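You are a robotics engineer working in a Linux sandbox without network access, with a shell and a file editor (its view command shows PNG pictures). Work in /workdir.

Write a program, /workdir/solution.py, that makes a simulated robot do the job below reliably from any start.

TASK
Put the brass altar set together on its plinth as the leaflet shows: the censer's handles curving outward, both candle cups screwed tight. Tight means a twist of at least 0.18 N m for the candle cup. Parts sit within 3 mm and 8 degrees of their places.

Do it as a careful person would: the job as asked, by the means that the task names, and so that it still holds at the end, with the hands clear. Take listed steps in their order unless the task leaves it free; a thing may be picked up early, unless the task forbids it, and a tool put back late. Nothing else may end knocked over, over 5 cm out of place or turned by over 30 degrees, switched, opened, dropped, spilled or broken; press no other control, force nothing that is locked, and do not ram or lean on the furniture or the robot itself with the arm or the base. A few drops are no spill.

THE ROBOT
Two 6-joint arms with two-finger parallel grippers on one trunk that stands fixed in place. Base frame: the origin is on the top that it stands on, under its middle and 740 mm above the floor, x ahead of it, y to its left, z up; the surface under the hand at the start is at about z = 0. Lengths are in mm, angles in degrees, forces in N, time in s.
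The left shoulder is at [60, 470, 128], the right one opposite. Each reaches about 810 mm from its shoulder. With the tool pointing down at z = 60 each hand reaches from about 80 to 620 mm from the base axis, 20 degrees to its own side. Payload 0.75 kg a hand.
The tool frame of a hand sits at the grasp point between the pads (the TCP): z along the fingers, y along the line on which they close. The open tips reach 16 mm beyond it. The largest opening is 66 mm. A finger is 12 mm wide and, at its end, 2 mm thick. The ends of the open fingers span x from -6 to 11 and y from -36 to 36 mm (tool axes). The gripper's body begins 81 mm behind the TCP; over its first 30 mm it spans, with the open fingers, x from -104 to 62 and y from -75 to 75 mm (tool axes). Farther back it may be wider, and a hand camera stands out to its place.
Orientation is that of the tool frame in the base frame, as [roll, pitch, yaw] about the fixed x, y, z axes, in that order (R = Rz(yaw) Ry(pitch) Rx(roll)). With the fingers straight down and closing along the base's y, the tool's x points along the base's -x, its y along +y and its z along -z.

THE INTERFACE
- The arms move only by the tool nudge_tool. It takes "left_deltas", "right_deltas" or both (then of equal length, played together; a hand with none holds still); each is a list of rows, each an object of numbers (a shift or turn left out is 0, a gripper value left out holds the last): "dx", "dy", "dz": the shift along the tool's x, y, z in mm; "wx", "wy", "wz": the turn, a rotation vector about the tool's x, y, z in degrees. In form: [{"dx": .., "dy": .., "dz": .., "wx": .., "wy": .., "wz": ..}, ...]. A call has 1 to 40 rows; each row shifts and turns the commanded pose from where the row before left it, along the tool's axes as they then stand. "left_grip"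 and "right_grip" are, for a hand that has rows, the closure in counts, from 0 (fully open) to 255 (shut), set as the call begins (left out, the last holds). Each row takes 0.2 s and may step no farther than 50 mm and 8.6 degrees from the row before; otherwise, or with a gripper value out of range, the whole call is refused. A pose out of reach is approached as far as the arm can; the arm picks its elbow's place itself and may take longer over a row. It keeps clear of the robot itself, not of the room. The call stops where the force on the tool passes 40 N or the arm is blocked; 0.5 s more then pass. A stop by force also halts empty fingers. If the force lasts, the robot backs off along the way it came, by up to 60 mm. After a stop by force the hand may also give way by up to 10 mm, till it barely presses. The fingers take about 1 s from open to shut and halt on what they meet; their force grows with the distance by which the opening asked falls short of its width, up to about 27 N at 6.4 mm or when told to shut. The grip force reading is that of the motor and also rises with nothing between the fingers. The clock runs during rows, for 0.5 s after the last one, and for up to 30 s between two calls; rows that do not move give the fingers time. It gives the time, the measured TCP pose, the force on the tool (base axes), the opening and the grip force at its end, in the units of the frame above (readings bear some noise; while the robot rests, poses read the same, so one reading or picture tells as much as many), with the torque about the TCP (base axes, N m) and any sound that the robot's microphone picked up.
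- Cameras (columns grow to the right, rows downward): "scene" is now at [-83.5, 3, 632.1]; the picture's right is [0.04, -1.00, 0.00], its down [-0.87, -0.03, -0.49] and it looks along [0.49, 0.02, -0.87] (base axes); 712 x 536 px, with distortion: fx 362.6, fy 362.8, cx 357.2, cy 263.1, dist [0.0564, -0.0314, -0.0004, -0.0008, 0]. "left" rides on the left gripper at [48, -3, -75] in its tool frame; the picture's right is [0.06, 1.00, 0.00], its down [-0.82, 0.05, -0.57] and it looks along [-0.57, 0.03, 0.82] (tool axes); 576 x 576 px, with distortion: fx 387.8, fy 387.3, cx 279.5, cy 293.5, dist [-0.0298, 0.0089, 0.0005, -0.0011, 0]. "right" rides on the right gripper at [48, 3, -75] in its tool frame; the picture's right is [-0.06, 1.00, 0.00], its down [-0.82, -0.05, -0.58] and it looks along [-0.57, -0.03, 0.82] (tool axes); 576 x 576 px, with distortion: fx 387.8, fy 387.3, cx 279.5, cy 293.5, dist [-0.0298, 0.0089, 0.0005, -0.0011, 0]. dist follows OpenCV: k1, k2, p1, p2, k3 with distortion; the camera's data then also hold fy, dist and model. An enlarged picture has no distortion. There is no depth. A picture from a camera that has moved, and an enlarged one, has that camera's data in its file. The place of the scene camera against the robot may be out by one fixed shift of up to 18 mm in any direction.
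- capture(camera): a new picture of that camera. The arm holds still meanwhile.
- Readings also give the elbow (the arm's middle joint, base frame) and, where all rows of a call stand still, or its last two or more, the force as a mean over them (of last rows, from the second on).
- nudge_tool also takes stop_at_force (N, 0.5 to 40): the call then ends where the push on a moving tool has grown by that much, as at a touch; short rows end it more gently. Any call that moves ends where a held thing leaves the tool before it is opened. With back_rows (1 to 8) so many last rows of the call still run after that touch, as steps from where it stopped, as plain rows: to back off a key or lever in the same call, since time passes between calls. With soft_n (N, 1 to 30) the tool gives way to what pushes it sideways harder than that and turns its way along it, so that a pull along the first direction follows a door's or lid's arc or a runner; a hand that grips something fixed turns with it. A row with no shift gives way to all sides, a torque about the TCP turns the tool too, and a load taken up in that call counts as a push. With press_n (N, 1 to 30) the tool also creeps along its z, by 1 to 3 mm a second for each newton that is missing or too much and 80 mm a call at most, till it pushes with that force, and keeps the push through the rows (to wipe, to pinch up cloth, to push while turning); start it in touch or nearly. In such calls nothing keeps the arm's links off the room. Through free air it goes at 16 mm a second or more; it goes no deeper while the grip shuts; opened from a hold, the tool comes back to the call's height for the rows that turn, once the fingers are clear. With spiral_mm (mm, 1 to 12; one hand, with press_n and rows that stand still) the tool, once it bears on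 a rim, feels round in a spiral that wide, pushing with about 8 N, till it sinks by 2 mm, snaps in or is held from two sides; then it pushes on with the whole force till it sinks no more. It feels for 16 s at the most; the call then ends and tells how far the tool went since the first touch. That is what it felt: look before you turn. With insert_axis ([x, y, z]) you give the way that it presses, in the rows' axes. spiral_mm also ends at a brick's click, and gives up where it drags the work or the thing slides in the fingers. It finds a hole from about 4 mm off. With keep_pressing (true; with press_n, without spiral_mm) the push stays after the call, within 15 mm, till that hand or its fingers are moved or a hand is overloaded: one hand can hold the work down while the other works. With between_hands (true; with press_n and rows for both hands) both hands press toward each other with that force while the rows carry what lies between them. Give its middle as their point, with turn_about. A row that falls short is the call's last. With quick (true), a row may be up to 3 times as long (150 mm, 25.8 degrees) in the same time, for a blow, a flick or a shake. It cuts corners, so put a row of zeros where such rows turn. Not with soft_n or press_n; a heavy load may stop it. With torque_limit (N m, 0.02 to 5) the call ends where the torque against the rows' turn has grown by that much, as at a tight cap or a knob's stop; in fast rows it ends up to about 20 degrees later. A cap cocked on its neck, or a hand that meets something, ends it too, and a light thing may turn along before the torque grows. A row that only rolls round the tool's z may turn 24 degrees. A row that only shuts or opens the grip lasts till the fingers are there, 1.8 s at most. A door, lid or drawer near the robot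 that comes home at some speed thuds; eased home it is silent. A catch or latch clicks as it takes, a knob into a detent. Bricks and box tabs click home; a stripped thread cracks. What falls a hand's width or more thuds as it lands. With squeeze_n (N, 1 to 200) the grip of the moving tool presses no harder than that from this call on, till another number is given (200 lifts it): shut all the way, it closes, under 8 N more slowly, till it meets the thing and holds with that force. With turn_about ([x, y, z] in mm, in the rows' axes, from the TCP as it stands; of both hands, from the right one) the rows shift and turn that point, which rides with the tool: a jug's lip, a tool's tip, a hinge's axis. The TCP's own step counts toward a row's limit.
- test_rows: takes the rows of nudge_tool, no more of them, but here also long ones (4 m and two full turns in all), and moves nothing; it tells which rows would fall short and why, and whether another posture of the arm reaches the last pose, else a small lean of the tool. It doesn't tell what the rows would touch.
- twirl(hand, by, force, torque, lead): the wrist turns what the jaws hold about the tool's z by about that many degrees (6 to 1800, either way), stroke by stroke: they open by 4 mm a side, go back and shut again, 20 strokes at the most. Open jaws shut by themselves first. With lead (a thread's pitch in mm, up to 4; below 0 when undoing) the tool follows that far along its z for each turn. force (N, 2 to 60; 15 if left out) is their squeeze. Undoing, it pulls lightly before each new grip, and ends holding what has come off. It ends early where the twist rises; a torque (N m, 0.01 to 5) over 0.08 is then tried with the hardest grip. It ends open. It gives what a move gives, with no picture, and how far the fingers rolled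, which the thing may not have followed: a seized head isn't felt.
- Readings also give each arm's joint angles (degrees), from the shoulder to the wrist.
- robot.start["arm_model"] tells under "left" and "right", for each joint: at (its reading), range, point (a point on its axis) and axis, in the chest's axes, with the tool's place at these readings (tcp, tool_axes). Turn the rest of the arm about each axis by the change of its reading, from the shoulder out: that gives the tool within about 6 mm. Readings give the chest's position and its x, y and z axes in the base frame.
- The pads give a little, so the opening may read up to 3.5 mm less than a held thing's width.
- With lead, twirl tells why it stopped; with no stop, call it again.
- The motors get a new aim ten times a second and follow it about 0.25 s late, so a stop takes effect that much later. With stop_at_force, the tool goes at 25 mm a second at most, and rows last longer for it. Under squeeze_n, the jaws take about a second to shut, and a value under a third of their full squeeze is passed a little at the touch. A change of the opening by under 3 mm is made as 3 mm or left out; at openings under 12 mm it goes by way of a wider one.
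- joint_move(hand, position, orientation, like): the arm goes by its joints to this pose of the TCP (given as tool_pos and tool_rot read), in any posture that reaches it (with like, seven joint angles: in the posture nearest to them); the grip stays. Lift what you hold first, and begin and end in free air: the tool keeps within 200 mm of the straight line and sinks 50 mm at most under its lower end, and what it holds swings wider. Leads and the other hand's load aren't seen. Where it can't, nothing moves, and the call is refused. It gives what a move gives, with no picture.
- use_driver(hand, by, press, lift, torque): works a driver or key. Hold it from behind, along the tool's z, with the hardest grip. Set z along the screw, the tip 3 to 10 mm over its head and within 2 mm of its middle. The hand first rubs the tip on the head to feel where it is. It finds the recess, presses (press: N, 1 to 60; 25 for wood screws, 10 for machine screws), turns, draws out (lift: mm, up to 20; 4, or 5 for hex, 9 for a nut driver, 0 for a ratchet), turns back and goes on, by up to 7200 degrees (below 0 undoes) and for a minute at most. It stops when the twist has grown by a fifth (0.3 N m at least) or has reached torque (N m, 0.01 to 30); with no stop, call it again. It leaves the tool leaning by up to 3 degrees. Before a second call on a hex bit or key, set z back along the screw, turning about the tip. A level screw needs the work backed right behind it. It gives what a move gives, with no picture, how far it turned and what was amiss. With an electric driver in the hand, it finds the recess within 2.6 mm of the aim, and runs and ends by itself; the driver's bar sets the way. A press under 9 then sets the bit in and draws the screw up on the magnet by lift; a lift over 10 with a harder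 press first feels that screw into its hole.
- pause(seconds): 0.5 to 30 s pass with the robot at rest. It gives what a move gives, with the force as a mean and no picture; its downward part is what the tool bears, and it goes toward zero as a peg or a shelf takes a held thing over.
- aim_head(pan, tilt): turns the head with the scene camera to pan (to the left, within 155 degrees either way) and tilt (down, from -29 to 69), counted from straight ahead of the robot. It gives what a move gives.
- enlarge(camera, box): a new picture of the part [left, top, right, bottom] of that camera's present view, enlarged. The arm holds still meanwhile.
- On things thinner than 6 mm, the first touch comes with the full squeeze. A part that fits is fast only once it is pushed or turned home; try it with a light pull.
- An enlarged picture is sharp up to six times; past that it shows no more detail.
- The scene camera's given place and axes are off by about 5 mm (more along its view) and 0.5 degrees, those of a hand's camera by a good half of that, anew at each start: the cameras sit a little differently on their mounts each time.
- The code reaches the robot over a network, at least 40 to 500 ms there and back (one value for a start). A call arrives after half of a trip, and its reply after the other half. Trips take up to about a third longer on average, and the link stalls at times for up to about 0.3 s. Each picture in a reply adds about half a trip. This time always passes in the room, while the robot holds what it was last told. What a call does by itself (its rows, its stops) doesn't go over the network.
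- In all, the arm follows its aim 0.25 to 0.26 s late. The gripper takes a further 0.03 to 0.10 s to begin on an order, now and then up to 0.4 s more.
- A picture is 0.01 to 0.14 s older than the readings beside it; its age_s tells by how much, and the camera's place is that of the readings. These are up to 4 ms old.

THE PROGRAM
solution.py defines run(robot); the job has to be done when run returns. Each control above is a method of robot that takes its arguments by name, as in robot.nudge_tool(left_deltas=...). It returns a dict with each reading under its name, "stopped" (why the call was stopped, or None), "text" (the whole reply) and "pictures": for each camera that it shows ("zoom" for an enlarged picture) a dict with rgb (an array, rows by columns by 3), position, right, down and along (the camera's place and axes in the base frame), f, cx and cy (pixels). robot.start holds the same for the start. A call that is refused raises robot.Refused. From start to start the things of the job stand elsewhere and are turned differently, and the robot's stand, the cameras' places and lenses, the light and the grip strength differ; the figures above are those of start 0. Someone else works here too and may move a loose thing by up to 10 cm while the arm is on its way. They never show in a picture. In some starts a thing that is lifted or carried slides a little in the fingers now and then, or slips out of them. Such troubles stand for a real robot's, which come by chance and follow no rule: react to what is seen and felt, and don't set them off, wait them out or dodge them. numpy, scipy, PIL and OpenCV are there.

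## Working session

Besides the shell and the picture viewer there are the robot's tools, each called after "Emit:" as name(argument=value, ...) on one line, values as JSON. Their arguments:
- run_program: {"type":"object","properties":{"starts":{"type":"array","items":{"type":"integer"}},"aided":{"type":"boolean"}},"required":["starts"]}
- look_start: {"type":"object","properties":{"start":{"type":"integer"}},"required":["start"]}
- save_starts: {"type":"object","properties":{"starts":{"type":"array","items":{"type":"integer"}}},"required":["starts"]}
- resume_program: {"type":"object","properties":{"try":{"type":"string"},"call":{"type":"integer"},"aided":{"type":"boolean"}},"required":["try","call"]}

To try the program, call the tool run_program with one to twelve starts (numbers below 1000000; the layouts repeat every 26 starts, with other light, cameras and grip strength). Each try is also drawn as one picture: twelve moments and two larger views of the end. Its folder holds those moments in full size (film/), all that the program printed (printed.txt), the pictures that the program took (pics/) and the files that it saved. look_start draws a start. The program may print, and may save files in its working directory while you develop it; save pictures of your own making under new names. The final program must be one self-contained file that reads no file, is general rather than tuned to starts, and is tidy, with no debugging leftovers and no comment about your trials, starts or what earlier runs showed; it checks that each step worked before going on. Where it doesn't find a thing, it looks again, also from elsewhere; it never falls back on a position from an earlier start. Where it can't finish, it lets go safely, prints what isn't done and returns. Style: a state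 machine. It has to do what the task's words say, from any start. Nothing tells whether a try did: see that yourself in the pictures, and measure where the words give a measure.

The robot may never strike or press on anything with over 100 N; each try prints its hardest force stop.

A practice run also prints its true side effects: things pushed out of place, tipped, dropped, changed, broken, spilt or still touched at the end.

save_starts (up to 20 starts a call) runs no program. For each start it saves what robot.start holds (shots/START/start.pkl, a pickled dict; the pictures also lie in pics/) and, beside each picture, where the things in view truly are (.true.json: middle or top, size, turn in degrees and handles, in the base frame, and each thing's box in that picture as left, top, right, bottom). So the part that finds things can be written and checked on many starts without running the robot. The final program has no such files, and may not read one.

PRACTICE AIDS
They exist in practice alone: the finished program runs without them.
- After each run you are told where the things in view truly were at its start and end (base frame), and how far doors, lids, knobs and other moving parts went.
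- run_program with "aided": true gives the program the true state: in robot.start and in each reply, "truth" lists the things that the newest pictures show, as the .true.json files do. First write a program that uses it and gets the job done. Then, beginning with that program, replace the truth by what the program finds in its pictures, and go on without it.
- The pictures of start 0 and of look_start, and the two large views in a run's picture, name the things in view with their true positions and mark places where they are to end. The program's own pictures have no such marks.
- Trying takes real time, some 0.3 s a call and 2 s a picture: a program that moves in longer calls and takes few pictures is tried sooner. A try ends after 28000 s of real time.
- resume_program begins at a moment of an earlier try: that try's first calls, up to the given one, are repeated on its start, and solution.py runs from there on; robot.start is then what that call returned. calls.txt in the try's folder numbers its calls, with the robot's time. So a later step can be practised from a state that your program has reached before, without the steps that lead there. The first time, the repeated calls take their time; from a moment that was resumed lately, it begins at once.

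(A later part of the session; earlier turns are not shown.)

```bash
cd /workdir; cat src/d_arm.py; cat src/f_planner.py
```

```text
from c_vision import *


# ---------------------------------------------------------------- the arms

class Trouble(Exception):
    """A step did not go as planned."""


UPPER_ARM = np.array([59.55, 0.0, 300.0])
FOREARM, WRIST_TO_TOOL = 300.0, 199.8
JOINT_EASE = np.array([(-145, -72, 63, -105, 38, -135), (145, 42, 143, 105, 100, 135)], float)
JOINT_LIMITS = np.array([(-165, -92, 28, -165, 18, -165), (165, 64, 168, 165, 120, 165)], float)
JOINT_STOPS = JOINT_LIMITS + [[-9], [5.5]]
MOST_TRIM = np.array([0.3, 0.7, 1.0, 0.5, 0.6, 0.5])
TOUCH = 7.5
ARM_BASE = Mesh("black", lathe([(104, -128), (104, -118), (70, -54), (55, 30)], 16), spacing=8)
UPPER_LINK = Mesh("black", stack([(z, -35, x, -52, 52) for z, x in ((-30, 35), (240, 35), (270, 90), (335, 90))]),
                  spacing=15)
FORE_LINK = Mesh("black", loft([(70, 100, -30), (70, 90, 130), (60, 80, 330)]), spacing=15)

# How far things may be from where they are read: the joints, the shoulder's place and tilt, two lengths, the tool.
LINKAGE_SIGMA = [2.5] * 6 + [2.5] * 3 + [0.6] * 2 + [2.5] * 2 + [1.2] * 3
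SLACK_SIGMA = [0.4] * 3 + [0.12] * 3
MOUNT_SIGMA = [2.5, 2.5, 5.0] + [0.3] * 3


def link_poses(joints, lengths=(0.0, 0.0)):
    """The upper arm, the forearm and the tool, seen from the shoulder."""
    a, s, e, r, p, t = np.moveaxis(joints, -1, 0)
    upper = spin("z", a) @ spin("y", s)
    fore = upper @ shift(UPPER_ARM[0], 0, UPPER_ARM[2] + lengths[0]) @ spin("y", e)
    wrist = fore @ shift(z=FOREARM + lengths[1]) @ spin("z", r) @ spin("y", p) @ spin("z", t)
    return upper, fore, wrist @ shift(z=WRIST_TO_TOOL)


def joints_for(T):
    """The joint angles for tool poses seen from the shoulder; the arm is stretched where they are out of reach."""
    wrist = T[..., :3, 3] - WRIST_TO_TOOL * T[..., :3, 2]
    upper, offset = np.linalg.norm(UPPER_ARM), np.arctan2(UPPER_ARM[0], UPPER_ARM[2])
    bend = np.arccos(np.clip((np.sum(wrist ** 2, axis=-1) - upper ** 2 - FOREARM ** 2) / (2 * upper * FOREARM), -1, 1))
    lean = np.arctan2(np.hypot(wrist[..., 0], wrist[..., 1]), wrist[..., 2])
    lean = lean - np.arctan2(FOREARM * np.sin(bend), upper + FOREARM * np.cos(bend))
    a, s, e = heading(wrist), np.degrees(lean - offset), np.degrees(bend + offset)
    M = inverse(spin("z", a) @ spin("y", s + e)) @ T
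    p = np.degrees(np.arccos(np.clip(M[..., 2, 2], -1, 1)))
    return np.stack([a, s, e, heading(M[..., :2, 2]), p, 180 - heading(M[..., 2, :2]) % 360], axis=-1)


def strain(joints):
    """A cost that grows towards the joints' limits and is infinite beyond them."""
    costs = ((joints - np.clip(joints, *JOINT_EASE)) / (20, 20, 25, 60, 20, 30)) ** 2
    within = np.all(joints == np.clip(joints, *JOINT_LIMITS), axis=-1)
    return np.where(within, np.sum(costs * np.maximum(costs, 1), axis=-1), np.inf)


class Linkage(Frame):
    """Where the tool is, given the joints' readings and the small errors of the arm."""

    size = len(LINKAGE_SIGMA)

    def __init__(self, shoulder):
        super().__init__(shoulder)
        self.shoulder, self.joints, self.errors = shoulder, np.zeros(6), np.zeros(self.size)

    def poses(self, joints, errors=None):
        errors = self.errors if errors is None else errors
        base = self.shoulder @ from_twist(np.r_[errors[6:11], 0])
        upper, fore, tool = link_poses(joints + errors[:6], errors[11:13])
        return base @ upper, base @ fore, base @ tool @ pose(p=errors[13:])

    def solve(self, T):
        """The readings at which the tool truly has the given poses."""
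        base = self.shoulder @ from_twist(np.r_[self.errors[6:11], 0])
        wanted = joints_for(inverse(base) @ T @ pose(p=-self.errors[13:]))
        longer = link_poses(wanted, self.errors[11:13])[2]
        return 2 * wanted - joints_for(longer) - self.errors[:6]

    def turn(self, joints):
        self.joints, self.T, self.known_levers = joints, self.poses(joints)[2], None

    def move(self, step):
        levers = self.known_levers
        self.errors = self.errors + step
        self.turn(self.joints)
        self.known_levers = levers

    def levers(self):
        if self.known_levers is None:
            moved = np.array([self.poses(self.joints, self.errors + step)[2] for step in np.eye(self.size) * 0.01])
            self.known_levers = to_twist(inverse(self.T) @ moved).T / 0.01
        return self.known_levers


class Arm:
    """One arm: its frames and bodies, and how it is moved despite the play of its joints."""

    def __init__(self, robot, side, belief):
        self.robot, self.side, self.belief = robot, side, belief
        self.shoulder = pose(p=np.add(robot.start["chest position"], robot.start["arm_model"][side]["point"][1]).round())
        self.linkage = Linkage(self.shoulder)
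        self.tool = Frame(np.eye(4), self.linkage)
        self.links = [Body(ARM_BASE, self.shoulder), Body(UPPER_LINK, np.eye(4)), Body(FORE_LINK, np.eye(4))]
        self.fingers = [Body(mesh, np.eye(4), self.tool) for mesh in FINGER_ENDS + FINGER_ROOTS]
        self.bodies = self.links + self.fingers + [Body(HAND, np.eye(4), self.tool)]
        mount = inverse(self.read_pose(robot.start)) @ camera_pose(robot.start["pictures"][side])
        self.camera = Camera(robot, side, mount, self.tool)
        for frame, sigma in ((self.linkage, LINKAGE_SIGMA), (self.tool, SLACK_SIGMA), (self.camera, MOUNT_SIGMA)):
            belief.reset(frame, sigma)
        self.take(robot.start)
        self.aim, self.aim_known = self.joints, False
        self.trim = np.zeros((2, 6))
        self.load, self.shut = None, False

    @property
    def joints(self):
        return self.linkage.joints

    @property
    def pose(self):
        return self.tool.world

    @property
    def pinching(self):
        return self.shut and self.opening > 2

    @property
    def twist(self):
        """The torque that resists a clockwise turn about the vertical, from its share in the wrist's last joint."""
        return np.dot(self.reply[self.side + "_torque"], self.pose[:3, 2]) / self.pose[2, 2]

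    def read_pose(self, reply):
        turn = Rotation.from_euler("xyz", reply[self.side + "_tool_rot"], degrees=True)
        return pose(turn.as_matrix(), reply[self.side + "_tool_pos"])

    def place_fingers(self, opening):
        for finger, sign in zip(self.fingers, (1, -1, 1, -1)):
            finger.T = shift(y=sign * opening / 2)

    def take(self, reply):
        self.reply, self.opening = reply, reply[self.side + "_opening"]
        self.place_fingers(self.opening)
        joints = joints_for(inverse(self.shoulder) @ self.read_pose(reply))
        self.belief.fade(self.tool, to_twist(self.tool.T), np.exp(-np.linalg.norm(joints - self.joints) / 60), SLACK_SIGMA)
        self.linkage.turn(joints)
        self.links[1].T, self.links[2].T, _ = self.linkage.poses(joints)

    def solve(self, T):
        return self.linkage.solve(T @ inverse(self.tool.T))

    def call(self, control, **arguments):
        """Runs one of the robot's controls; a stop or a refusal is trouble."""
        try:
            self.take(getattr(self.robot, control)(**arguments))
        except self.robot.Refused as refusal:
            raise Trouble(f"{control} was refused: {refusal}")
        if self.reply["stopped"] or "out of reach" in self.reply["text"]:
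            self.aim_known = False
        if self.reply["stopped"]:
            raise Trouble(f"the {self.side} arm was stopped: {self.reply['stopped']}")

    def play_band(self, joints):
        """How far the aim leads each joint while it turns backwards, and while it turns forwards."""
        reach = (spin("y", joints[1])[0, :3] @ UPPER_ARM + FOREARM * np.sin(np.radians(joints[1] + joints[2]))) / 400
        return self.trim + [(-0.12, -0.1 - 2.1 * reach, -0.6, -0.17, -0.27, -0.17),
                            (0.14, 0.55 - 0.85 * reach, 0.3, 0.17, 0.2, 0.15)]

    def anchor(self):
        """Gives the arm an absolute aim where it stands, since rows only add to the last aim and so do their errors."""
        aim = self.aim
        if not self.aim_known:
            self.aim, aim = self.joints, self.joints + self.play_band(self.joints).mean(0)
        T = self.shoulder @ link_poses(aim)[2]
        with suppress(Trouble):
            self.call("joint_move", hand=self.side, position=T[:3, 3].tolist(), like=self.reply[self.side + "_joint angles"],
                      orientation=Rotation.from_matrix(T[:3, :3]).as_euler("xyz", degrees=True).tolist())
            self.aim, self.aim_known = aim, True

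    def follow(self, path, still=1):
        """Takes the joints through the given readings, one to a row, and tells which way each went last."""
        if not self.aim_known:
            self.anchor()
        aims, last, lead, ways = [self.aim], self.joints, self.aim - self.joints, np.zeros(6, int)
        for joints in path:
            moving = np.abs(joints - last) > 0.04
            ways, last = np.where(moving, np.sign(joints - last), ways), np.where(moving, joints, last)
            backwards, forwards = self.play_band(joints)
            aim = joints + np.select([ways > 0, ways < 0], [forwards, backwards], lead)
            distance, angle = gap(*link_poses(np.array([aims[-1], aim]))[2])
            aims += list(np.linspace(aims[-1], aim, 2 + int(max(distance / 42, angle / 7.5)))[1:])
        poses = link_poses(np.array(aims + aims[-1:] * still))[2]
        rows = [dict(zip(("dx", "dy", "dz", "wx", "wy", "wz"), row))
                for row in to_twist(inverse(poses[:-1]) @ poses[1:]).tolist()]
        for first in range(0, len(rows), 40):
            self.call("nudge_tool", **{self.side + "_deltas": rows[first:first + 40]})
            self.aim = aims[min(first + 40, len(aims) - 1)]
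        if gap(*link_poses(np.array([self.joints, last]))[2])[0] > 25:
            self.aim_known = False
            raise Trouble(f"the {self.side} arm has not followed its way")
        return ways

    def line(self, start, goal, pace):
        """Readings that take the tool straight from one pose to another, so many millimetres apart."""
        distance, angle = gap(start, goal)
        steps = 1 + int(max(distance, 4 * angle) / pace)
        return self.solve(np.array([blend(start, goal, f) for f in np.arange(1, steps + 1) / steps]))

    @staticmethod
    def sweep(corners, pace, ease=True):
        """Readings that lead through corners, the tool at most so many millimetres apart.

        With ease they go gently at both ends and where the arm is stretched, as friction then reads like a push."""
        dense = np.vstack([np.linspace(a, b, 12, endpoint=False) for a, b in zip(corners, corners[1:])] + [corners[-1]])
        poses = link_poses(dense)[2]
        distance, angle = gap(poses[:-1], poses[1:])
        steps = np.maximum.reduce([distance, 4.5 * angle, 4.5 * np.abs(np.diff(dense, axis=0)).max(1)])
        along = np.r_[0, np.cumsum(steps * np.interp(dense[1:, 2], (40, 65), (3 if ease else 1, 1)))]
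        ramp = np.cumsum(np.minimum(pace, (4 if ease else pace) * 1.7 ** np.arange(200.0).clip(0, 20)))
        half = np.r_[ramp[ramp < along[-1] / 2 - 2], along[-1] / 2]
        places = np.r_[half, along[-1] - half[-2::-1], along[-1]]
        return np.array([np.interp(places, along, column) for column in dense.T]).T

    def can_glide(self, start, goal):
        path = self.line(start, goal, 5)
        return np.all((path > JOINT_STOPS[0]) & (path < JOINT_STOPS[1]))

    def backed(self, T, distance):
        """The tool pose drawn back along the fingers, by the distance or as far as the joints allow."""
        poses = (T @ shift(z=-back) for back in np.arange(distance, 0, -8))
        return next((goal for goal in poses if self.can_glide(T, goal)), T)

    def glide(self, goal, pace=4.0, free=True):
        """Moves the tool straight to a pose; in free air, what it misses by improves the play bands."""
        if not self.can_glide(blend(self.pose, goal, 0.8), goal):
            raise Trouble(f"the {self.side} arm cannot go straight there")
        path = self.line(self.pose, goal, pace)
        ways = self.follow(path)
        if free and self.aim_known:
            self.trim += np.clip(path[-1] - self.joints, -1, 1) * np.where(ways == [[-1], [1]], 0.4, 0.15 * np.abs(ways))
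            self.trim = np.clip(self.trim, -MOST_TRIM, MOST_TRIM)

    def creep(self, goal):
        """Glides along the fingers to a pose in ever smaller steps; tells whether it got there without touching down."""
        unloaded = max(self.reply[self.side + "_force"][2], 4)
        for back in (13, 9, 6, 4, 2, 0):
            self.glide(goal @ shift(z=-back), 5, free=back > 9)
            excess = self.reply[self.side + "_force"][2] - unloaded - TOUCH
            if excess > 0:
                self.glide(shift(z=1 + excess / 5) @ self.pose, free=False)
                return False
        return True

    def settle(self, goal, point=PINCH, tolerance=0.5, tries=6):
        """Glides until a point of the tool is close enough to where the goal has it, and tells how close."""
        for attempt in range(tries + 1):
            miss = apply(goal, point) - apply(self.pose, point)
            miss = np.linalg.norm(miss * (1, 1, 0.3))
            if attempt == tries or miss < tolerance * (1 + 0.15 * attempt) and gap(goal, self.pose)[1] < 1:
                return miss
            self.glide(goal)

    def grip(self, opening):
        counts, self.shut = int(np.clip(255 * (1 - opening / FULL_OPENING), 0, 255)), opening == 0
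        self.call("nudge_tool", **{self.side + "_deltas": [{"dx": 0.0}], self.side + "_grip": counts})
from e_world import *


# ---------------------------------------------------------------- room to move

# The robot itself keeps a hand this far from its arm's base and from the camera's pole.
SHY_OF_ROBOT = 23.0
HAND_CORNERS = HAND.vertices
FINGER_CORNERS = np.vstack([mesh.vertices for mesh in (FINGER_ENDS[0], FINGER_ROOTS[0])])


def height_of_hand(poses, opening):
    """How high the fingers and the gripper's body are above the table at tool poses."""
    up, fingers = poses[..., 2, :], FINGER_CORNERS + (0, opening / 2, 0)
    return [(up[..., :3] @ corners.T).min(-1) + up[..., 3]
            for corners in (np.vstack([fingers, fingers * (1, -1, 1)]), HAND_CORNERS)]


def home_of(arm):
    """Where an idle hand waits: out of the way, with its camera on the middle of the table."""
    y = arm.shoulder[1, 3]
    return shift(300, y, 280) @ spin("z", -78 * np.sign(y)) @ spin("y", 168)


class Room:
    """Tells how much room an arm has among everything else."""

    def __init__(self, world, arm, ignoring=(), adding=()):
        self.arm = arm
        ignoring = [arm.load, *arm.bodies[1:], *ignoring]
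        points = np.vstack([apply(body.world, body.mesh.cloud) for body in (*world.bodies, *adding) if body not in ignoring])
        self.points = points[points[:, 2] > 1.5]
        self.tree = KDTree(self.points, balanced_tree=False)
        self.robot_points = np.vstack([apply(arm.shoulder, ARM_BASE.sparse), CAMERA_POLE.mesh.sparse])
< truncated lines 299-371 >
...0, 1), repeat=2)]
SWIVELS = {HANDLE: (-50, -25, 25, 50), CUP: (-22, 22)}
Move = namedtuple("Move", "action arm subject part_pose tool_pose width opening")
Stroke = namedtuple("Stroke", "arm grasp first middle last")


def standoff(mesh, grasp):
    """How far the open hand stays back from a grasp so as to be clear of the part and see it."""
    return float(np.clip(FINGERTIP + 14 - apply(inverse(grasp), mesh.vertices)[:, 2].min(), 45, 95))


def free_spots(world, part, count=10):
    """Places on the table, between the arms, that leave room for a part and a hand."""
    bodies = [body for body in world.things + [CAMERA_POLE] if body is not part]
    tree = KDTree(np.vstack([apply(body.world, body.mesh.cloud)[:, :2] for body in bodies]))
    grid = np.mgrid[100:480:15, -330:331:15].reshape(2, -1).T.astype(float)
    room = tree.query(grid)[0] - np.linalg.norm(part.mesh.high[:2])
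    merit = np.where(room > 28, np.minimum(room, 70) - np.abs(grid[:, 1]) / 8 - np.abs(grid[:, 0] - 230) / 10, -np.inf)
    spots = []
    while len(spots) < count and np.isfinite(merit.max()):
        spots.append(grid[merit.argmax()])
        merit[np.linalg.norm(grid - spots[-1], axis=1) < 90] = -np.inf
    return np.reshape(spots, (-1, 2))


def way_to_let_go(world, arm):
    """A move that sets the held part down as it hangs, or None."""
    room, part, opening, moves = Room(world, arm), arm.load, opening_for(arm.opening), []
    for spot, yaw in itertools.product(free_spots(world, part), range(0, 360, 30)):
        T = spin("z", yaw) @ arm.pose
        fingers, hand = height_of_hand(T, opening)
        lowest = min(apply(T @ part.T, part.mesh.vertices)[:, 2].min(), fingers - 2, hand - 9)
        T = shift(*spot - apply(T @ part.T, part.mesh.middle)[:2], -lowest) @ T
        cost = strain(arm.solve(np.array([T, shift(z=25) @ T]))).max() + room.penalty([T], arm.opening, opening)
        moves.append((cost, Move(SET_DOWN, arm, None, T @ part.T, T, arm.opening, opening)))
    cost, move = min(moves, key=lambda pair: pair[0], default=(np.inf, None))
    return move if np.isfinite(cost) else None


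def best_stroke(world, cup):
    """The arm, the grasp and the range of clockwise turns that do best for screwing a cup on, or None."""
    point, width = CUP.pinches[0].point, CUP.pinches[0].width
    grasps = [pose(p=np.negative(point)) @ T for T in CUP.grasps.poses if T[2, 2] < -0.6 and T[1, 1] > 0]
    turns, best, best_merit = np.arange(720, 0, -10), None, 0
    for arm, other in itertools.permutations(world.arms):
        room = Room(world, arm, [cup] + other.bodies[1:])
        for grasp in grasps:
            tools = pose(p=apply(cup.world, point)) @ spin("z", turns[:36]) @ grasp
            rooms = (room.at(T, width, opening_for(width)) if cost < 1.3 else (0, 0)
                     for T, cost in zip(tools, strain(arm.solve(tools))))
            free = [fingers > 6 and hand > 14 for fingers, hand in rooms] * 2
            for clear, run in itertools.groupby(zip(free, turns), key=lambda pair: pair[0]):
                run = [turn for _, turn in run][:25]
                merit, middle = clear * (run[0] - run[-1]) * grasp[2, 2] ** 2, run[len(run) // 2]
                entry = arm.solve(tools[(720 - middle) // 10 % 36] @ shift(z=-45))
                if merit > best_merit and run[0] - run[-1] >= 30 and np.isfinite(strain(entry)):
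                    best, best_merit = Stroke(arm, grasp, run[0], middle, run[-1]), merit
    return best


class Route:
    """The cheapest chain of moves that brings one of some parts to one of some places, or else to a free spot.

    It is a shortest path in a graph whose nodes are holds and resting poses. An edge's cost is at first
    hopeful; the room that the hand has is only measured for the edges of the best chain so far."""

    GOAL, START = 0, 1

    def __init__(self, world, parts, places, shunned=(), foreseen=()):
        self.world, self.parts, self.kind, self.shunned, self.foreseen = world, parts, parts[0].kind, shunned, foreseen
        self.grasps, self.nodes, self.batches, self.rooms = self.kind.grasps, 2, [], {}
        holder = next((arm for arm in world.arms if arm.load is parts[0]), None)
        if holder:
            held = inverse(parts[0].T)
            like = self.nearest_grasp(held)
            self.grasps = Grasps(*(np.r_[known, [new]] for known, new in zip(self.grasps, (
                self.turn @ held, self.grasps.widths[like], 0))))
        every = np.arange(len(self.grasps.poses))
        self.holds = {arm: self.new_nodes(len(every)) for arm in world.arms}
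        if holder:
            self.holds[holder][-1] = self.START
        for arm, holds in self.holds.items():
            for part in [] if holder else parts:
                self.link(TAKE, arm, part, part.world @ self.kind.copies[:, None], every, self.START, holds)
            for name in places:
                self.link(SEAT, arm, name, world.seat(name) @ self.kind.copies[:, None], every, holds, self.GOAL)
        self.cost, self.moves = self.search()
        if self.cost > 4:
            self.link_regrasps(every, self.kind.steady, final=not places)
            if places:
                self.link_handovers(like if holder else None)
            if self.kind is HANDLE and not holder:
                self.link_skews(every, [0])
            self.cost, self.moves = self.search()
        if self.cost > 12 and self.kind.fallen:
            self.link_regrasps(every, self.kind.fallen, final=False)
            if not holder:
                self.link_skews(every, SWIVELS.get(self.kind, []))
            self.cost, self.moves = self.search()

    def nearest_grasp(self, held):
        """The listed grasp most like the one that the hand has; the part's symmetry may turn it."""
        distance, angle = gap(self.kind.copies[:, None] @ held, self.grasps.poses)
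        turn, like = np.unravel_index(np.argmin(distance + angle), angle.shape)
        self.turn = self.kind.copies[turn]
        return like

    def new_nodes(self, count):
        self.nodes += count
        return np.arange(self.nodes - count, self.nodes)

    def link(self, action, arm, subject, part_poses, grasps, sources, targets, extra=0.0, wider=0.0):
        """Adds an edge for each pose of the part and grasp that the arm can reach; tells which those are."""
        tools = part_poses @ self.grasps.poses[grasps]
        shape = tools.shape[:-2]
        chosen = tools[..., 2, 2] < (0.35 if action in (OFFER, RECEIVE) else -0.3)
        if action in (TAKE, RECEIVE):
            chosen &= grasps < len(self.kind.grasps.poses)
        tools, part_poses = tools[chosen], np.broadcast_to(part_poses, shape + (4, 4))[chosen]
        grasps, sources, targets, extra = (np.broadcast_to(v, shape)[chosen] for v in (grasps, sources, targets, extra))
        rise = PLACES[subject].depth + HOVER if action == SEAT else 25
        costs = np.max([strain(arm.solve(T)) for T in (tools, tools @ shift(z=-50), shift(z=rise) @ tools)], axis=0)
        lean = angle_between(tools[:, :3, 2], -UP)
        costs = costs + 0.3 + extra + (lean / (120 if action in (OFFER, RECEIVE) else 45)) ** 2
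        costs += (action in (TAKE, RECEIVE)) * self.grasps.costs[grasps]
        costs += (action == SEAT) * (np.maximum(lean - CLEAR_VIEW, 0) / 18) ** 2
        fingers, hand = height_of_hand(tools, opening_for(self.grasps.widths.max()))
        costs[(fingers < -5) | (hand < 7)] = np.inf
        for shunned in self.shunned:
            if shunned.action == action and shunned.arm is arm:
                distance, angle = gap(tools, shunned.tool_pose)
                costs += 2.0 * ((distance < 25) & (angle < 25))
        kept = np.isfinite(costs)
        self.batches.append(dict(action=action, arm=arm, subject=subject, wider=wider, part_poses=part_poses[kept],
                                 grasps=grasps[kept], sources=sources[kept], targets=targets[kept],
                                 costs=costs[kept], judged=set()))
        chosen[chosen] = kept
        return chosen

    def link_skews(self, every, swivels):
        """Edges that take a part askew; their pose of the part is the one that it gets in the hand.

        A skew turns the hand a little about its own axes; a swivel turns it about the vertical and opens it wider."""
        poses, opening = self.grasps.poses, opening_for(self.grasps.widths.max())
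        for (arm, holds), part, skew, swivel in itertools.product(self.holds.items(), self.parts, SKEWS, swivels):
            tools = part.world @ self.kind.copies[:, None] @ poses @ skew
            pinches = (tools @ pose(p=PINCH))[..., :3, 3]
            tools = pose(p=pinches) @ spin("z", swivel) @ pose(p=-pinches) @ tools
            lift = np.clip(1.3 - height_of_hand(tools, opening)[0], 0, 2)
            self.link(TAKE, arm, part, shift(z=lift) @ tools @ inverse(poses), every, self.START, holds,
                      1.5 + lift / 2 + abs(swivel) / 12, abs(swivel) / 2)

    def link_regrasps(self, every, rests, final):
        """Edges that set the part down on the table and, unless that is final, take it again."""
        rests = np.array([spin("z", yaw) @ rest for rest in rests
                          for yaw in range(0, 360 // len(self.kind.copies) if abs(rest[2, 2]) > 0.99 else 360, 30)])
        spots = free_spots(self.world, self.parts[0])
        poses = (shift(spots[:, :1], spots[:, 1:]) @ rests).reshape(-1, 1, 1, 4, 4) @ self.kind.copies[:, None]
        level = np.abs((poses @ self.grasps.poses)[..., 2, 1]) < 0.26
        station, turn, grasps = np.nonzero(level)
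        nodes, poses = self.new_nodes(len(poses))[station], poses[station, turn, 0]
        for arm, holds in self.holds.items():
            self.link(SET_DOWN, arm, None, poses, grasps, holds[grasps], self.GOAL if final else nodes, 2.0)
            self.link(TAKE, arm, None, poses, grasps, nodes, holds[grasps])

    def link_handovers(self, like):
        """Edges that pass the part from hand to hand."""
        if self.kind.handovers is None:
            return
        gives, takes, turns, costs = self.kind.handovers
        if like is not None:
            pairs = np.r_[np.arange(len(gives)), np.flatnonzero(gives == like)]
            gives = np.r_[gives, np.full(len(pairs) - len(gives), len(self.grasps.poses) - 1)]
            takes, turns, costs = takes[pairs], turns[pairs], costs[pairs]
        poses = np.array([pose(p=point) @ spin("z", yaw) @ spin("x", tilt) @ spin("y", nod)
                          for point in ((190, 0, 170), (200, 0, 240)) for yaw in range(0, 360, 30)
                          for tilt in (-60, -30, 0, 30, 60) for nod in (-45, 0, 45)])
        offers, pair_offer = np.unique(gives, return_inverse=True)
        for giver, taker in itertools.permutations(self.world.arms):
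            nodes = self.new_nodes(len(poses) * len(offers)).reshape(len(poses), -1)
            possible = self.link(OFFER, giver, None, poses[:, None], offers, self.holds[giver][offers], nodes, 2.5)
            station, pair = np.nonzero(possible[:, pair_offer])
            self.link(RECEIVE, taker, None, poses[station] @ turns[pair], takes[pair],
                      nodes[station, pair_offer[pair]], self.holds[taker][takes[pair]], costs[pair])

    def move(self, batch, k):
        T, grasp = batch["part_poses"][k], batch["grasps"][k]
        width = self.grasps.widths[grasp]
        return Move(batch["action"], batch["arm"], batch["subject"], T, T @ self.grasps.poses[grasp], width,
                    opening_for(width + batch["wider"]))

    def penalty(self, move):
        """What the nearness of other things adds to a move's cost."""
        moved = move.subject if move.action == TAKE and move.subject else self.parts[0] if len(self.parts) == 1 else None
        if (move.arm, moved) not in self.rooms:
            others = [body for arm in self.world.arms if arm is not move.arm for body in arm.bodies[1:]]
            self.rooms[move.arm, moved] = Room(self.world, move.arm, [moved] + others, self.foreseen)
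        poses = [shift(z=SHORT_DROP * (move.action == SET_DOWN)) @ move.tool_pose @ shift(z=-back) for back in (0, 20, 45)]
        if move.action == SEAT:
            poses.append(shift(z=PLACES[move.subject].depth / 2 + HOVER) @ move.tool_pose)
        return self.rooms[move.arm, moved].penalty(poses, move.width, move.opening)

    def search(self):
        """The cost and the moves of the best chain whose edges have all been judged."""
        if not self.batches:
            return np.inf, []
        sources, targets, costs = (np.concatenate([b[key] for b in self.batches]) for key in ("sources", "targets", "costs"))
        firsts = np.cumsum([0] + [len(batch["costs"]) for batch in self.batches])
        order = np.argsort(sources, kind="stable")
        nodes, starts = np.unique(sources[order], return_index=True)
        leaving = dict(zip(nodes, np.split(order, starts[1:])))
        for _ in range(1500 if len(order) else 0):
            to_go = np.full(self.nodes, np.inf)
            to_go[self.GOAL] = 0
            ranked_costs, ranked_targets = costs[order], targets[order]
            for _ in range(8):
                to_go[nodes] = np.minimum.reduceat(ranked_costs + to_go[ranked_targets], starts)
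            if np.isinf(to_go[self.START]):
                break
            chain, node = [], self.START
            while node != self.GOAL:
                edge = leaving[node][np.argmin(costs[leaving[node]] + to_go[targets[leaving[node]]])]
                number = np.searchsorted(firsts, edge, side="right") - 1
                chain.append((edge, self.batches[number], edge - firsts[number]))
                node = targets[edge]
            hopeful = [(edge, batch, k) for edge, batch, k in chain if k not in batch["judged"]]
            for edge, batch, k in hopeful:
                batch["judged"].add(k)
                costs[edge] = batch["costs"][k] = costs[edge] + self.penalty(self.move(batch, k))
            if sum(costs[edge] for edge, _, _ in chain) < to_go[self.START] + 0.15:
                return to_go[self.START], [self.move(batch, k) for _, batch, k in chain]
        return np.inf, []


def rescue(world):
    """The moves that bring to a free spot a part which the growing set would hem in, if there is one."""
    seats = {None: world.plinth.world}
    for name, place in PLACES.items():
        seats[name] = seats[place.bearer] @ place.seat
    for part in world.loose():
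        if np.all(np.abs(apply(inverse(world.plinth.world), part.middle)) < PLINTH.mesh.high + 110):
            foreseen = [Body(place.kind.mesh, seats[name]) for name, place in PLACES.items()
                        if PARTS.index(place.kind) <= PARTS.index(part.kind)]
            now, later = Route(world, [part], []), Route(world, [part], [], foreseen=foreseen)
            if later.cost > max(now.cost + 1.5, 6):
                return now.moves
    return []
```

```bash
cd /workdir; cat src/e_world.py; cat dev/stub.py; cat dev/t82.py; cat dev/rp.py
```

```text
from d_arm import *


# ---------------------------------------------------------------- what is where

CAMERA_POLE = Body(Mesh("black", skin([lathe([(r, z)], 12)[0] + (x, 0, 0) for r, x, z in (
    (60, 0, 0), (60, 0, 20), (38, -9, 21), (38, -200, 450))]), spacing=15), np.eye(4))
PLINTH_TOP = 26.0
ON_THE_TABLE = (0.0, 0.0, 0.15, 0.25, 0.25, 0.0)
FALLEN = (0.0, 0.0, 1.5, 7.0, 7.0, 0.0)
PERCHED = (0.0, 0.0, 8.0, 10.0, 10.0, 0.0)
SHOVED_SIGMA = (35.0, 35.0, 0.0, 0.0, 0.0, 6.0)
MISFIT_SIGMA = (1.5, 1.5, 0.0, 0.0, 0.0, 1.0)
UNWATCHED_SIGMA = np.array([2.0, 2.0, 0.0, 0.0, 0.0, 3.0])
NUDGED_SIGMA = (0.4, 0.4, 0.0, 0.0, 0.0, 0.1)
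SEATED_SIGMA = (0.4, 0.4, 2.0, 1.5, 1.5, 2.0)
RELEASED_SIGMA = np.array([1.0, 1.0, 2.0, 1.5, 1.5, 2.0])
PLAY_SIGMA = np.array([0.45, 0.45, 0.2, 0.35, 0.35, 0.9])
PICTURE_SIGMA = (0.1, 0.1, 0.1, 0.04, 0.04, 0.04)
Guess = namedtuple("Guess", "score kind pose")


class Thing(Body):
    """A thing that pictures have shown; quality tells how well it matched them."""

    def __init__(self, kind, T):
        super().__init__(kind.mesh, T)
        self.kind, self.quality = kind, 0.0


def overlap(a, b):
    """Whether two bodies come close as seen from above."""
    if np.linalg.norm((a.middle - b.middle)[:2]) > a.mesh.radius + b.mesh.radius:
        return False
    first, second = (apply(body.world, body.mesh.cloud)[:, :2] for body in (a, b))
    return KDTree(second).query(first[::5])[0].min() < 3


def nearest_copy(kind, wanted, present):
    """The pose that looks like the wanted one and takes the least turn from the present one."""
    if kind.round:
        return pose(swing(present[:3, 2], wanted[:3, 2]) @ present[:3, :3], wanted[:3, 3])
    copies = wanted @ kind.copies
    return copies[np.argmin(gap(copies, present)[1])]


class World:
    """The arms, the things on the table, and the looking that keeps track of them."""

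    def __init__(self, robot):
        self.robot, self.belief = robot, Belief()
        self.arms = [Arm(robot, side, self.belief) for side in ("left", "right")]
        stand = Frame(np.eye(4))
        self.head = Frame(np.eye(4), stand)
        self.eye = Camera(robot, "scene", np.eye(4), self.head)
        self.belief.reset(stand, (8, 8, 8, 0.05, 0.05, 0.05))
        self.belief.reset(self.eye, (4, 4, 6, 0.5, 0.5, 0.5))
        self.things, self.seated = [], {}

    @property
    def bodies(self):
        return self.things + [body for arm in self.arms for body in arm.bodies] + [CAMERA_POLE]

    @property
    def plinth(self):
        return next(iter(self.all_of(PLINTH)), None)

    def all_of(self, kind):
        return [thing for thing in self.things if thing.kind is kind]

    def loose(self, kind=None):
        return [thing for thing in self.things if thing.parent is None and thing.kind in ([kind] if kind else PARTS)]

    def perched(self, thing):
        """Whether a part may be lying on something else."""
        others = [other for other in self.things if other is not thing and other.kind is not LEAFLET]
        return thing.kind in PARTS and any(overlap(thing, other) for other in others)

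    def add(self, kind, T):
        thing = Thing(kind, T)
        steady = any(angle_between(T[2, :3], rest[2, :3]) < 5 for rest in kind.steady)
        sigma = PERCHED if self.perched(thing) else ON_THE_TABLE if steady else FALLEN
        self.things.append(thing)
        self.belief.reset(thing, np.add(sigma, (15, 15, 0, 0, 0, 6)), pose(p=thing.middle))
        return thing

    def forget(self, thing):
        """Drops a thing, and all that it bears, from what is known."""
        for other in [other for other in self.things if thing in other.chain()]:
            self.things.remove(other)
            self.belief.forget(other)
        self.seated = {name: part for name, part in self.seated.items() if part in self.things}

    def attach(self, thing, parent, T, sigma, axes=None):
        """Puts a thing at a pose in the world, from where it moves with the parent."""
        thing.parent, thing.T = parent, inverse(parent.world) @ T if parent else T
        self.belief.reset(thing, sigma, axes)

    def bearer(self, name):
        return self.seated[PLACES[name].bearer] if PLACES[name].bearer else self.plinth

    def seat(self, name):
        return self.bearer(name).world @ PLACES[name].seat

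    def open_places(self, kind):
        """The empty places for a kind of part whose bearers are there."""
        return [name for name, place in PLACES.items() if place.kind is kind and name not in self.seated
                and self.plinth and place.bearer in (None, *self.seated)]

    def offset(self, name, part):
        """The shift and the turn of a part from a seat."""
        return to_twist(inverse(nearest_copy(part.kind, self.seat(name), part.world)) @ part.world)

    def sits(self, name, part):
        """Whether a part is down in a seat, with no corner of its underside left on the rim."""
        T, mesh = from_twist(self.offset(name, part)), part.mesh
        highest = apply(T, mesh.vertices[mesh.vertices[:, 2] < 0.1])[:, 2].max()
        aside = np.hypot(*(apply(T, mesh.middle) - mesh.middle)[:2])
        return -3 - THREAD * (part.kind is CUP) < highest < 3 and aside < 5 and gap(T, np.eye(4))[1] < 10

    def engaged(self, part):
        """How far a part has to rise to be free of the seat that it may be in."""
        offsets = {name: self.offset(name, part) for name in self.open_places(part.kind)}
        return max([0] + [PLACES[name].depth - offset[2] for name, offset in offsets.items() if np.hypot(*offset[:2]) < 12])

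    def take_in(self, name, part):
        """From now on the part is taken to be in the seat, which holds it sideways."""
        T = nearest_copy(part.kind, self.seat(name), part.world) @ shift(z=self.offset(name, part)[2])
        self.attach(part, self.bearer(name), T, SEATED_SIGMA)
        self.seated[name] = part

    # ------------------------------------------------------------ pictures

    def overview(self):
        picture = self.robot.capture(camera="scene")["pictures"]["scene"]
        self.head.T = camera_pose(picture)
        return View(picture, self.eye)

    def look(self, views, watched, reach=None):
        """Corrects the belief from the views; tells which bodies they bear out, and what share of their inner edges."""
        for view in views:
            view.frame = Frame(np.eye(4), view.frame)
            self.belief.reset(view.frame, PICTURE_SIGMA)
        saved, seen = self.belief.save(), {}
        sightings = [(view, body) for body in watched for view in views if view.shows(body)]
        while sightings:
            fit = Fit(self.belief, sightings, self.bodies, reach) if reach else best_fit(self.belief, sightings, self.bodies)
            outlines = {body: fit.agreement(body) for _, body in sightings}
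            shares = {body: share for body, (share, count) in outlines.items() if count >= 10}
            worst = min(shares, key=shares.get, default=None)
            if worst is None or shares[worst] > 0.5:
                inner = {body: fit.agreement(body, outline=False) for body in outlines}
                seen = {body: share if count > 30 else 1.0 for body, (share, count) in inner.items()
                        if body in shares or share > 0.5 and count > 30}
                break
            self.belief.restore(saved)
            sightings = [(view, body) for view, body in sightings if body is not worst]
        for view in views:
            self.belief.forget(view.frame)
        return seen

    def look_closely(self, views, part):
        """Looks at a loose part, and tells what share of its inner edges the views bear out.

        A dish has much the same outline either way up, so both ways are tried, with a leaning to the upright one."""
        self.belief.loosen(part, UNWATCHED_SIGMA * (2 if part.kind is DISH else 1), pose(p=part.middle))
        if part.kind is DISH:
            saved, merits, rests = self.belief.save(), [], [part.T, part.T @ DISH.fallen[0]]
            for rest in rests:
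                part.T = rest
                merits.append(self.look(views, [part]).get(part, 0) + 0.18 * rest[2, 2])
                self.belief.restore(saved)
            part.T = rests[np.argmax(merits)]
        return self.look(views, [part]).get(part, 0)

    def look_at_set(self, views, parts):
        """Looks at the plinth, what is on it and some parts, which are sought more widely if they are not seen."""
        self.belief.loosen(self.plinth, NUDGED_SIGMA)
        for name, part in self.seated.items():
            if part.kind in (HANDLE, CUP):
                self.belief.loosen(part, PLAY_SIGMA / 2)
            else:
                self.belief.fade(part, self.offset(name, part), 0.85, PLAY_SIGMA)
        watched = dict.fromkeys([*parts, self.plinth, *self.seated.values()])
        seen = self.look(views, watched)
        missed = [part for part in parts if part not in seen]
        for part in missed:
            self.belief.loosen(part, RELEASED_SIGMA * 2.5)
        return self.look(views, watched) if missed else seen

    def locate_camera(self, arm):
        """Finds how a hand's camera sits on its mount from where it sees the dark fingers at two openings."""
        shifts = np.mgrid[-12:13:1.5, -12:13:1.5, -15:16:1.5].reshape(3, -1).T
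        views, scores = {}, np.zeros(len(shifts))
        for opening in (20.4, FULL_OPENING):
            arm.grip(opening)
            view = views[arm.opening] = arm.camera.view()
            for finger in arm.fingers[:2]:
                points, normals, outline = edge_samples(view, finger, arm.fingers)
                pixels = view.pixels(apply(inverse(arm.camera.world) @ finger.world, points[outline]) - shifts[:, None])
                inside, outside = (view.sample(pixels + side * normals[outline]).max(2) + 12 for side in (-5, 5))
                scores += np.tanh(np.log(outside / inside) / 0.3).sum(1)
        arm.camera.move(np.r_[shifts[scores.argmax()], 0, 0, 0])
        for opening, view in views.items():
            arm.place_fingers(opening)
            self.look([view], arm.fingers[:2], 7)

    # ------------------------------------------------------------ finding things

    def survey(self, view):
        """Identifies what is new in a view."""
        if not self.all_of(LEAFLET):
            self.find_leaflet(view)
        for kind in (PLINTH, BLOCK):
            for blob in [] if self.all_of(kind) else self.evidence(view, kind.mesh.material).blobs(600)[:2]:
                if self.identify(view, blob, [kind]):
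                    break
        tried = []
        for _ in range(30):
            blobs = [blob for blob in self.evidence(view, "brass").blobs(150)
                     if not any(np.abs(blob.mean(0) - pixel).max() < 2 for pixel in tried)]
            if not blobs or all(len(self.all_of(kind)) >= kind.count for kind in PARTS):
                break
            tried.append(blobs[0].mean(0))
            part = self.identify(view, blobs[0], PARTS)
            for name in self.open_places(part.kind) if part else []:
                if self.sits(name, part):
                    self.take_in(name, part)

    def drop_vanished(self, view):
        """Forgets the things that a view no longer shows where they were, and tells which."""
        things = self.loose() + self.all_of(BLOCK) + list(self.seated.values())
        vanished = [thing for thing in things if self.support(view, thing) < (0.25 if thing.parent else 0.4)]
        for thing in vanished:
            self.forget(thing)
        return vanished

    def follow_plinth(self, view):
        """Makes sure of the plinth's place, in case it has been moved."""
        for sigma in (NUDGED_SIGMA, SHOVED_SIGMA):
            self.belief.loosen(self.plinth, sigma)
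            if self.plinth in self.look([view], [self.plinth, *self.seated.values()]):
                return
        self.forget(self.plinth)

    def evidence(self, view, material, zoom=1.0):
        """What the view shows of a material, apart from the known bodies."""
        hiding = [body for body in self.bodies if body.mesh.material in (material, "black", "brass", "paper")]
        evidence = Evidence(view, material, hiding, min(1.0, zoom))
        if material != "brass":
            evidence.tone[Evidence(view, "brass", [], evidence.zoom).tone > 0.45] = 0
        return evidence

    def support(self, view, thing):
        """How much of a thing's colour the view shows where the thing should be visible."""
        points = apply(thing.world, thing.mesh.sparse)
        pixels = view.project(points)
        pixels = pixels[view.holds(pixels)]
        index = view.cast(self.bodies, pixels)[0]
        columns, rows = np.round(pixels[index == self.bodies.index(thing)]).astype(int).T
        tones = cv2.dilate(view.tones[thing.mesh.material], np.ones((3, 3)))[rows, columns]
        tones = tones[(tones > 0) | (view.tones["grey"][rows, columns] < 0)]
        return tones.mean() if len(tones) > 0.3 * len(points) else 1.0

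    def find_leaflet(self, view):
        """The leaflet stands facing the robot. It is as pale as the wall, so it is found by the edges of its lower part."""
        half, front = LEAFLET.mesh.high[:2]
        lower = np.linspace((-half, front - 3, 5), (half, front - 3, 5), 15)
        side = np.linspace((half, front - 3, 5), (half, front - 28, 44), 6)
        edges = np.vstack([lower, side, side * (-1, 1, 1)])
        inward = np.repeat([(0, -6, 9), (-9, 0, 0), (9, 0, 0)], (15, 6, 6), axis=0)
        x, y, yaw = np.mgrid[440:780:8, -200:340:8, 82:99:4].reshape(3, -1)
        poses, tone = shift(x, y) @ spin("z", yaw), self.evidence(view, "paper").tone
        pixels = (view.project(points @ poses[:, :3, :3].transpose(0, 2, 1) + poses[:, None, :3, 3])
                  for points in (edges + inward, edges - inward))
        inside, outside = (cv2.remap(tone, places.astype(np.float32), None, cv2.INTER_LINEAR) for places in pixels)
        scores = np.mean(inside - outside, axis=1)
        if scores.max() > 0.5:
            view = copy.copy(view)
            view.frame = Frame(view.frame.world)
            Fit(self.belief, [(view, self.add(LEAFLET, poses[scores.argmax()]))], self.bodies, 7)

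    def identify(self, view, blob, kinds):
        """Finds the kind and pose that best explain a patch of colour, and adds that thing."""
        points = view.on_level(blob, 20)
        extent = np.linalg.norm(points - points.mean(0), axis=1).max()
        close = view.camera.closeup(points.mean(0), extent + 50)
        missing = [kind for kind in kinds if kind in PARTS and len(self.all_of(kind)) < kind.count]
        guesses = self.guesses(close, view, blob, {kind: kind.steady for kind in kinds})
        guesses += self.guesses(close, view, blob, {kind: kind.fallen for kind in missing}, 0.03)
        if all(guess.score < 0.75 for guess in guesses):
            guesses += self.guesses(close, view, blob, {kind: kind.tumbled for kind in missing}, 0.08)
        best = max(guesses, key=lambda guess: guess.score, default=None)
        if best is None or best.score < 0.55:
            return None
        thing, _ = self.add_fitted(close, best)
        thing.quality = best.score
        if len(self.all_of(best.kind)) > best.kind.count:
            self.forget(min(self.loose(best.kind), key=lambda part: part.quality))
        return thing if thing in self.things else None

    def guesses(self, close, view, blob, rests, handicap=0.0):
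        """The likeliest few ways in which things can lie to give that silhouette, given some rests for each kind."""
        points = view.on_level(blob, 20)
        scale = close.scale(points.mean(0))
        extent = np.linalg.norm(points - points.mean(0), axis=1).max()
        over_plinth = self.plinth and np.all(np.abs(
            apply(inverse(self.plinth.world), view.on_level(blob.mean(0), PLINTH_TOP + 10))) < PLINTH.mesh.high + 15)
        found = []
        for kind in rests:
            evidence = self.evidence(close, kind.mesh.material, min(1.0, 45 / extent) / scale)
            for T in map(self.seat, self.open_places(kind)):
                found.append(Guess(evidence.match(kind.mesh, T, 3 * scale)[0], kind, T))
            for rest, floor in itertools.product(rests[kind], (0, PLINTH_TOP) if over_plinth else (0,)):
                rest = shift(z=floor) @ rest
                height = apply(rest, kind.mesh.middle)[2]
                x, y, _ = view.on_level(blob.mean(0), height)
                pixel, tried = close.project((x, y, height)), []
                for yaw in range(0, 360 // len(kind.copies) if abs(rest[2, 2]) > 0.99 else 360, 15 if kind.round else 10):
                    T = shift(x, y) @ spin("z", yaw) @ rest
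                    score, offset = evidence.match(kind.mesh, T, (18 + 0.7 * abs(extent - kind.mesh.radius)) * scale)
                    tried.append(Guess(score, kind, pose(p=close.on_level(pixel + offset, height) - (x, y, height)) @ T))
                scores = np.array([guess.score for guess in tried])
                peaks = (scores >= np.roll(scores, 1)) & (scores >= np.roll(scores, -1))
                found += itertools.compress(tried, peaks)
        found.sort(key=lambda guess: -guess.score)
        return [guess._replace(score=self.rate(close, guess) - handicap) for guess in found[:4]
                if guess.score > max(0.5, found[0].score - 0.35)]

    def add_fitted(self, view, guess):
        """Adds a guess, fits it roughly and then finely, and slides it along the line of sight until the table bears it."""
        thing = self.add(guess.kind, guess.pose)
        for reach in (max(7, (3 + 0.06 * thing.mesh.radius) * view.scale(thing.middle)), 7):
            fit = Fit(self.belief, [(view, thing)], self.bodies, reach)
            self.belief.loosen(thing, MISFIT_SIGMA, pose(p=thing.middle))
        lowest, sight = apply(thing.world, thing.mesh.vertices)[:, 2].min(), thing.middle - view.frame.world[:3, 3]
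        if thing.kind in PARTS and (lowest < 0 or not self.perched(thing)):
            thing.T = pose(p=-sight * lowest / sight[2]) @ thing.T
        return thing, fit

    def rate(self, view, guess):
        """How well a guess fits a view, from 0 to 1; the belief stays as it was."""
        saved = self.belief.save()
        evidence = self.evidence(view, guess.kind.mesh.material, 1.5 / view.scale(guess.pose[:3, 3]))
        thing, fit = self.add_fitted(view, guess)
        colour = evidence.match(thing.mesh, thing.world, 0)[0]
        score = 0.3 * fit.agreement()[0] + 0.2 * fit.agreement(outline=False)[0] + 0.25 * colour
        self.things.remove(thing)
        self.belief.restore(saved)
        return score
import sys; sys.path.insert(0,'/workdir/dev')
import dbg
def run(robot): dbg.run(robot)
"""t82.py RUN side from to: the calls with the arm's readings"""
import pickle,glob,sys,numpy as np
L=pickle.load(open(glob.glob('/workdir/runs/'+sys.argv[1]+'*')[0]+'/log.pkl','rb')); s=sys.argv[2]
for i in range(int(sys.argv[3]),int(sys.argv[4])):
    n,k,r=L[i]
    if s+'_force' not in r or n in('capture','enlarge'): continue
    rows=k.get(s+'_deltas',[]); d=np.sum([[x.get(c,0) for c in('dx','dy','dz')] for x in rows],0).round(1) if rows else ''
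    print(i,n[:5],len(rows),d,r[s+'_tool_pos'],r[s+'_tool_rot'],'J',r[s+'_joint angles'],'F',r[s+'_force'],r[s+'_opening'],(r.get('stopped') or '')[:60])
"""Replays one state of a run offline from its snapshot, with the recorded replies: rp.py RUN snapname"""
from dbg import *
class Replay:
    Refused=KeyboardInterrupt
    def __init__(s,run,n):
        s.log=pickle.load(open(run+'/log.pkl','rb')); base=int(sorted(os.listdir(run+'/snap'))[0][:4]); s.i=n-base
        fs=sorted(glob.glob(run+'/pics/*.png'),key=lambda f:int(os.path.basename(f).split('_')[0])); idx=[i for i,e in enumerate(s.log) if e[0] in('capture','enlarge')]
        s.files=dict(zip(idx,fs[-len(idx):]))
    def __getattr__(s,name):
        def g(**k):
            while s.log[s.i][0]!=name:
                if name not in('enlarge',) and s.log[s.i][0]=='enlarge': s.i+=1
                elif name=='enlarge': s.i-=1; print('  (no such enlargement)')
                else: raise SystemExit(f'{name} vs {s.log[s.i][0]}')
            r=dict(s.log[s.i][2])
            if s.i in s.files:
                f=s.files[s.i]; p=json.load(open(f[:-3]+'json')); p['rgb']=cv2.imread(f)[...,::-1]; r['pictures']={f.split('_')[-1][:-4]:p}
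            s.i+=1; return r
        return g
def replay(run,snap):
    run=sorted(glob.glob('/workdir/runs/'+run+'*'))[0]; f=sorted(glob.glob(run+'/snap/'+snap+'*'))[0]
    return load(f,Replay(run,int(os.path.basename(f)[:4])))
if __name__=='__main__':
    ims=[]; _r=World.rate; _a=World.add_fitted; last=[]
    def add_fitted(s,view,g):
        t,f=_a(s,view,g); last[:]=[f1(t.middle),'tilt %.0f'%angle_between(t.world[:3,2],UP),draw(view,s.bodies,[t])]; return t,f
    def rate(s,view,g):
        o=_r(s,view,g); print('      guess',short(g.kind),'%.2f -> %.2f'%(g.score,o),*last[:2]); ims.append(last[2]); return o
    World.rate=rate; World.add_fitted=add_fitted
    for snap in sys.argv[2:]:
        A,state=replay(sys.argv[1],snap); print(snap,state); print(getattr(A,state)())
    if ims: sheet(ims[:12],'/tmp/x.png',4,400,.8)
```

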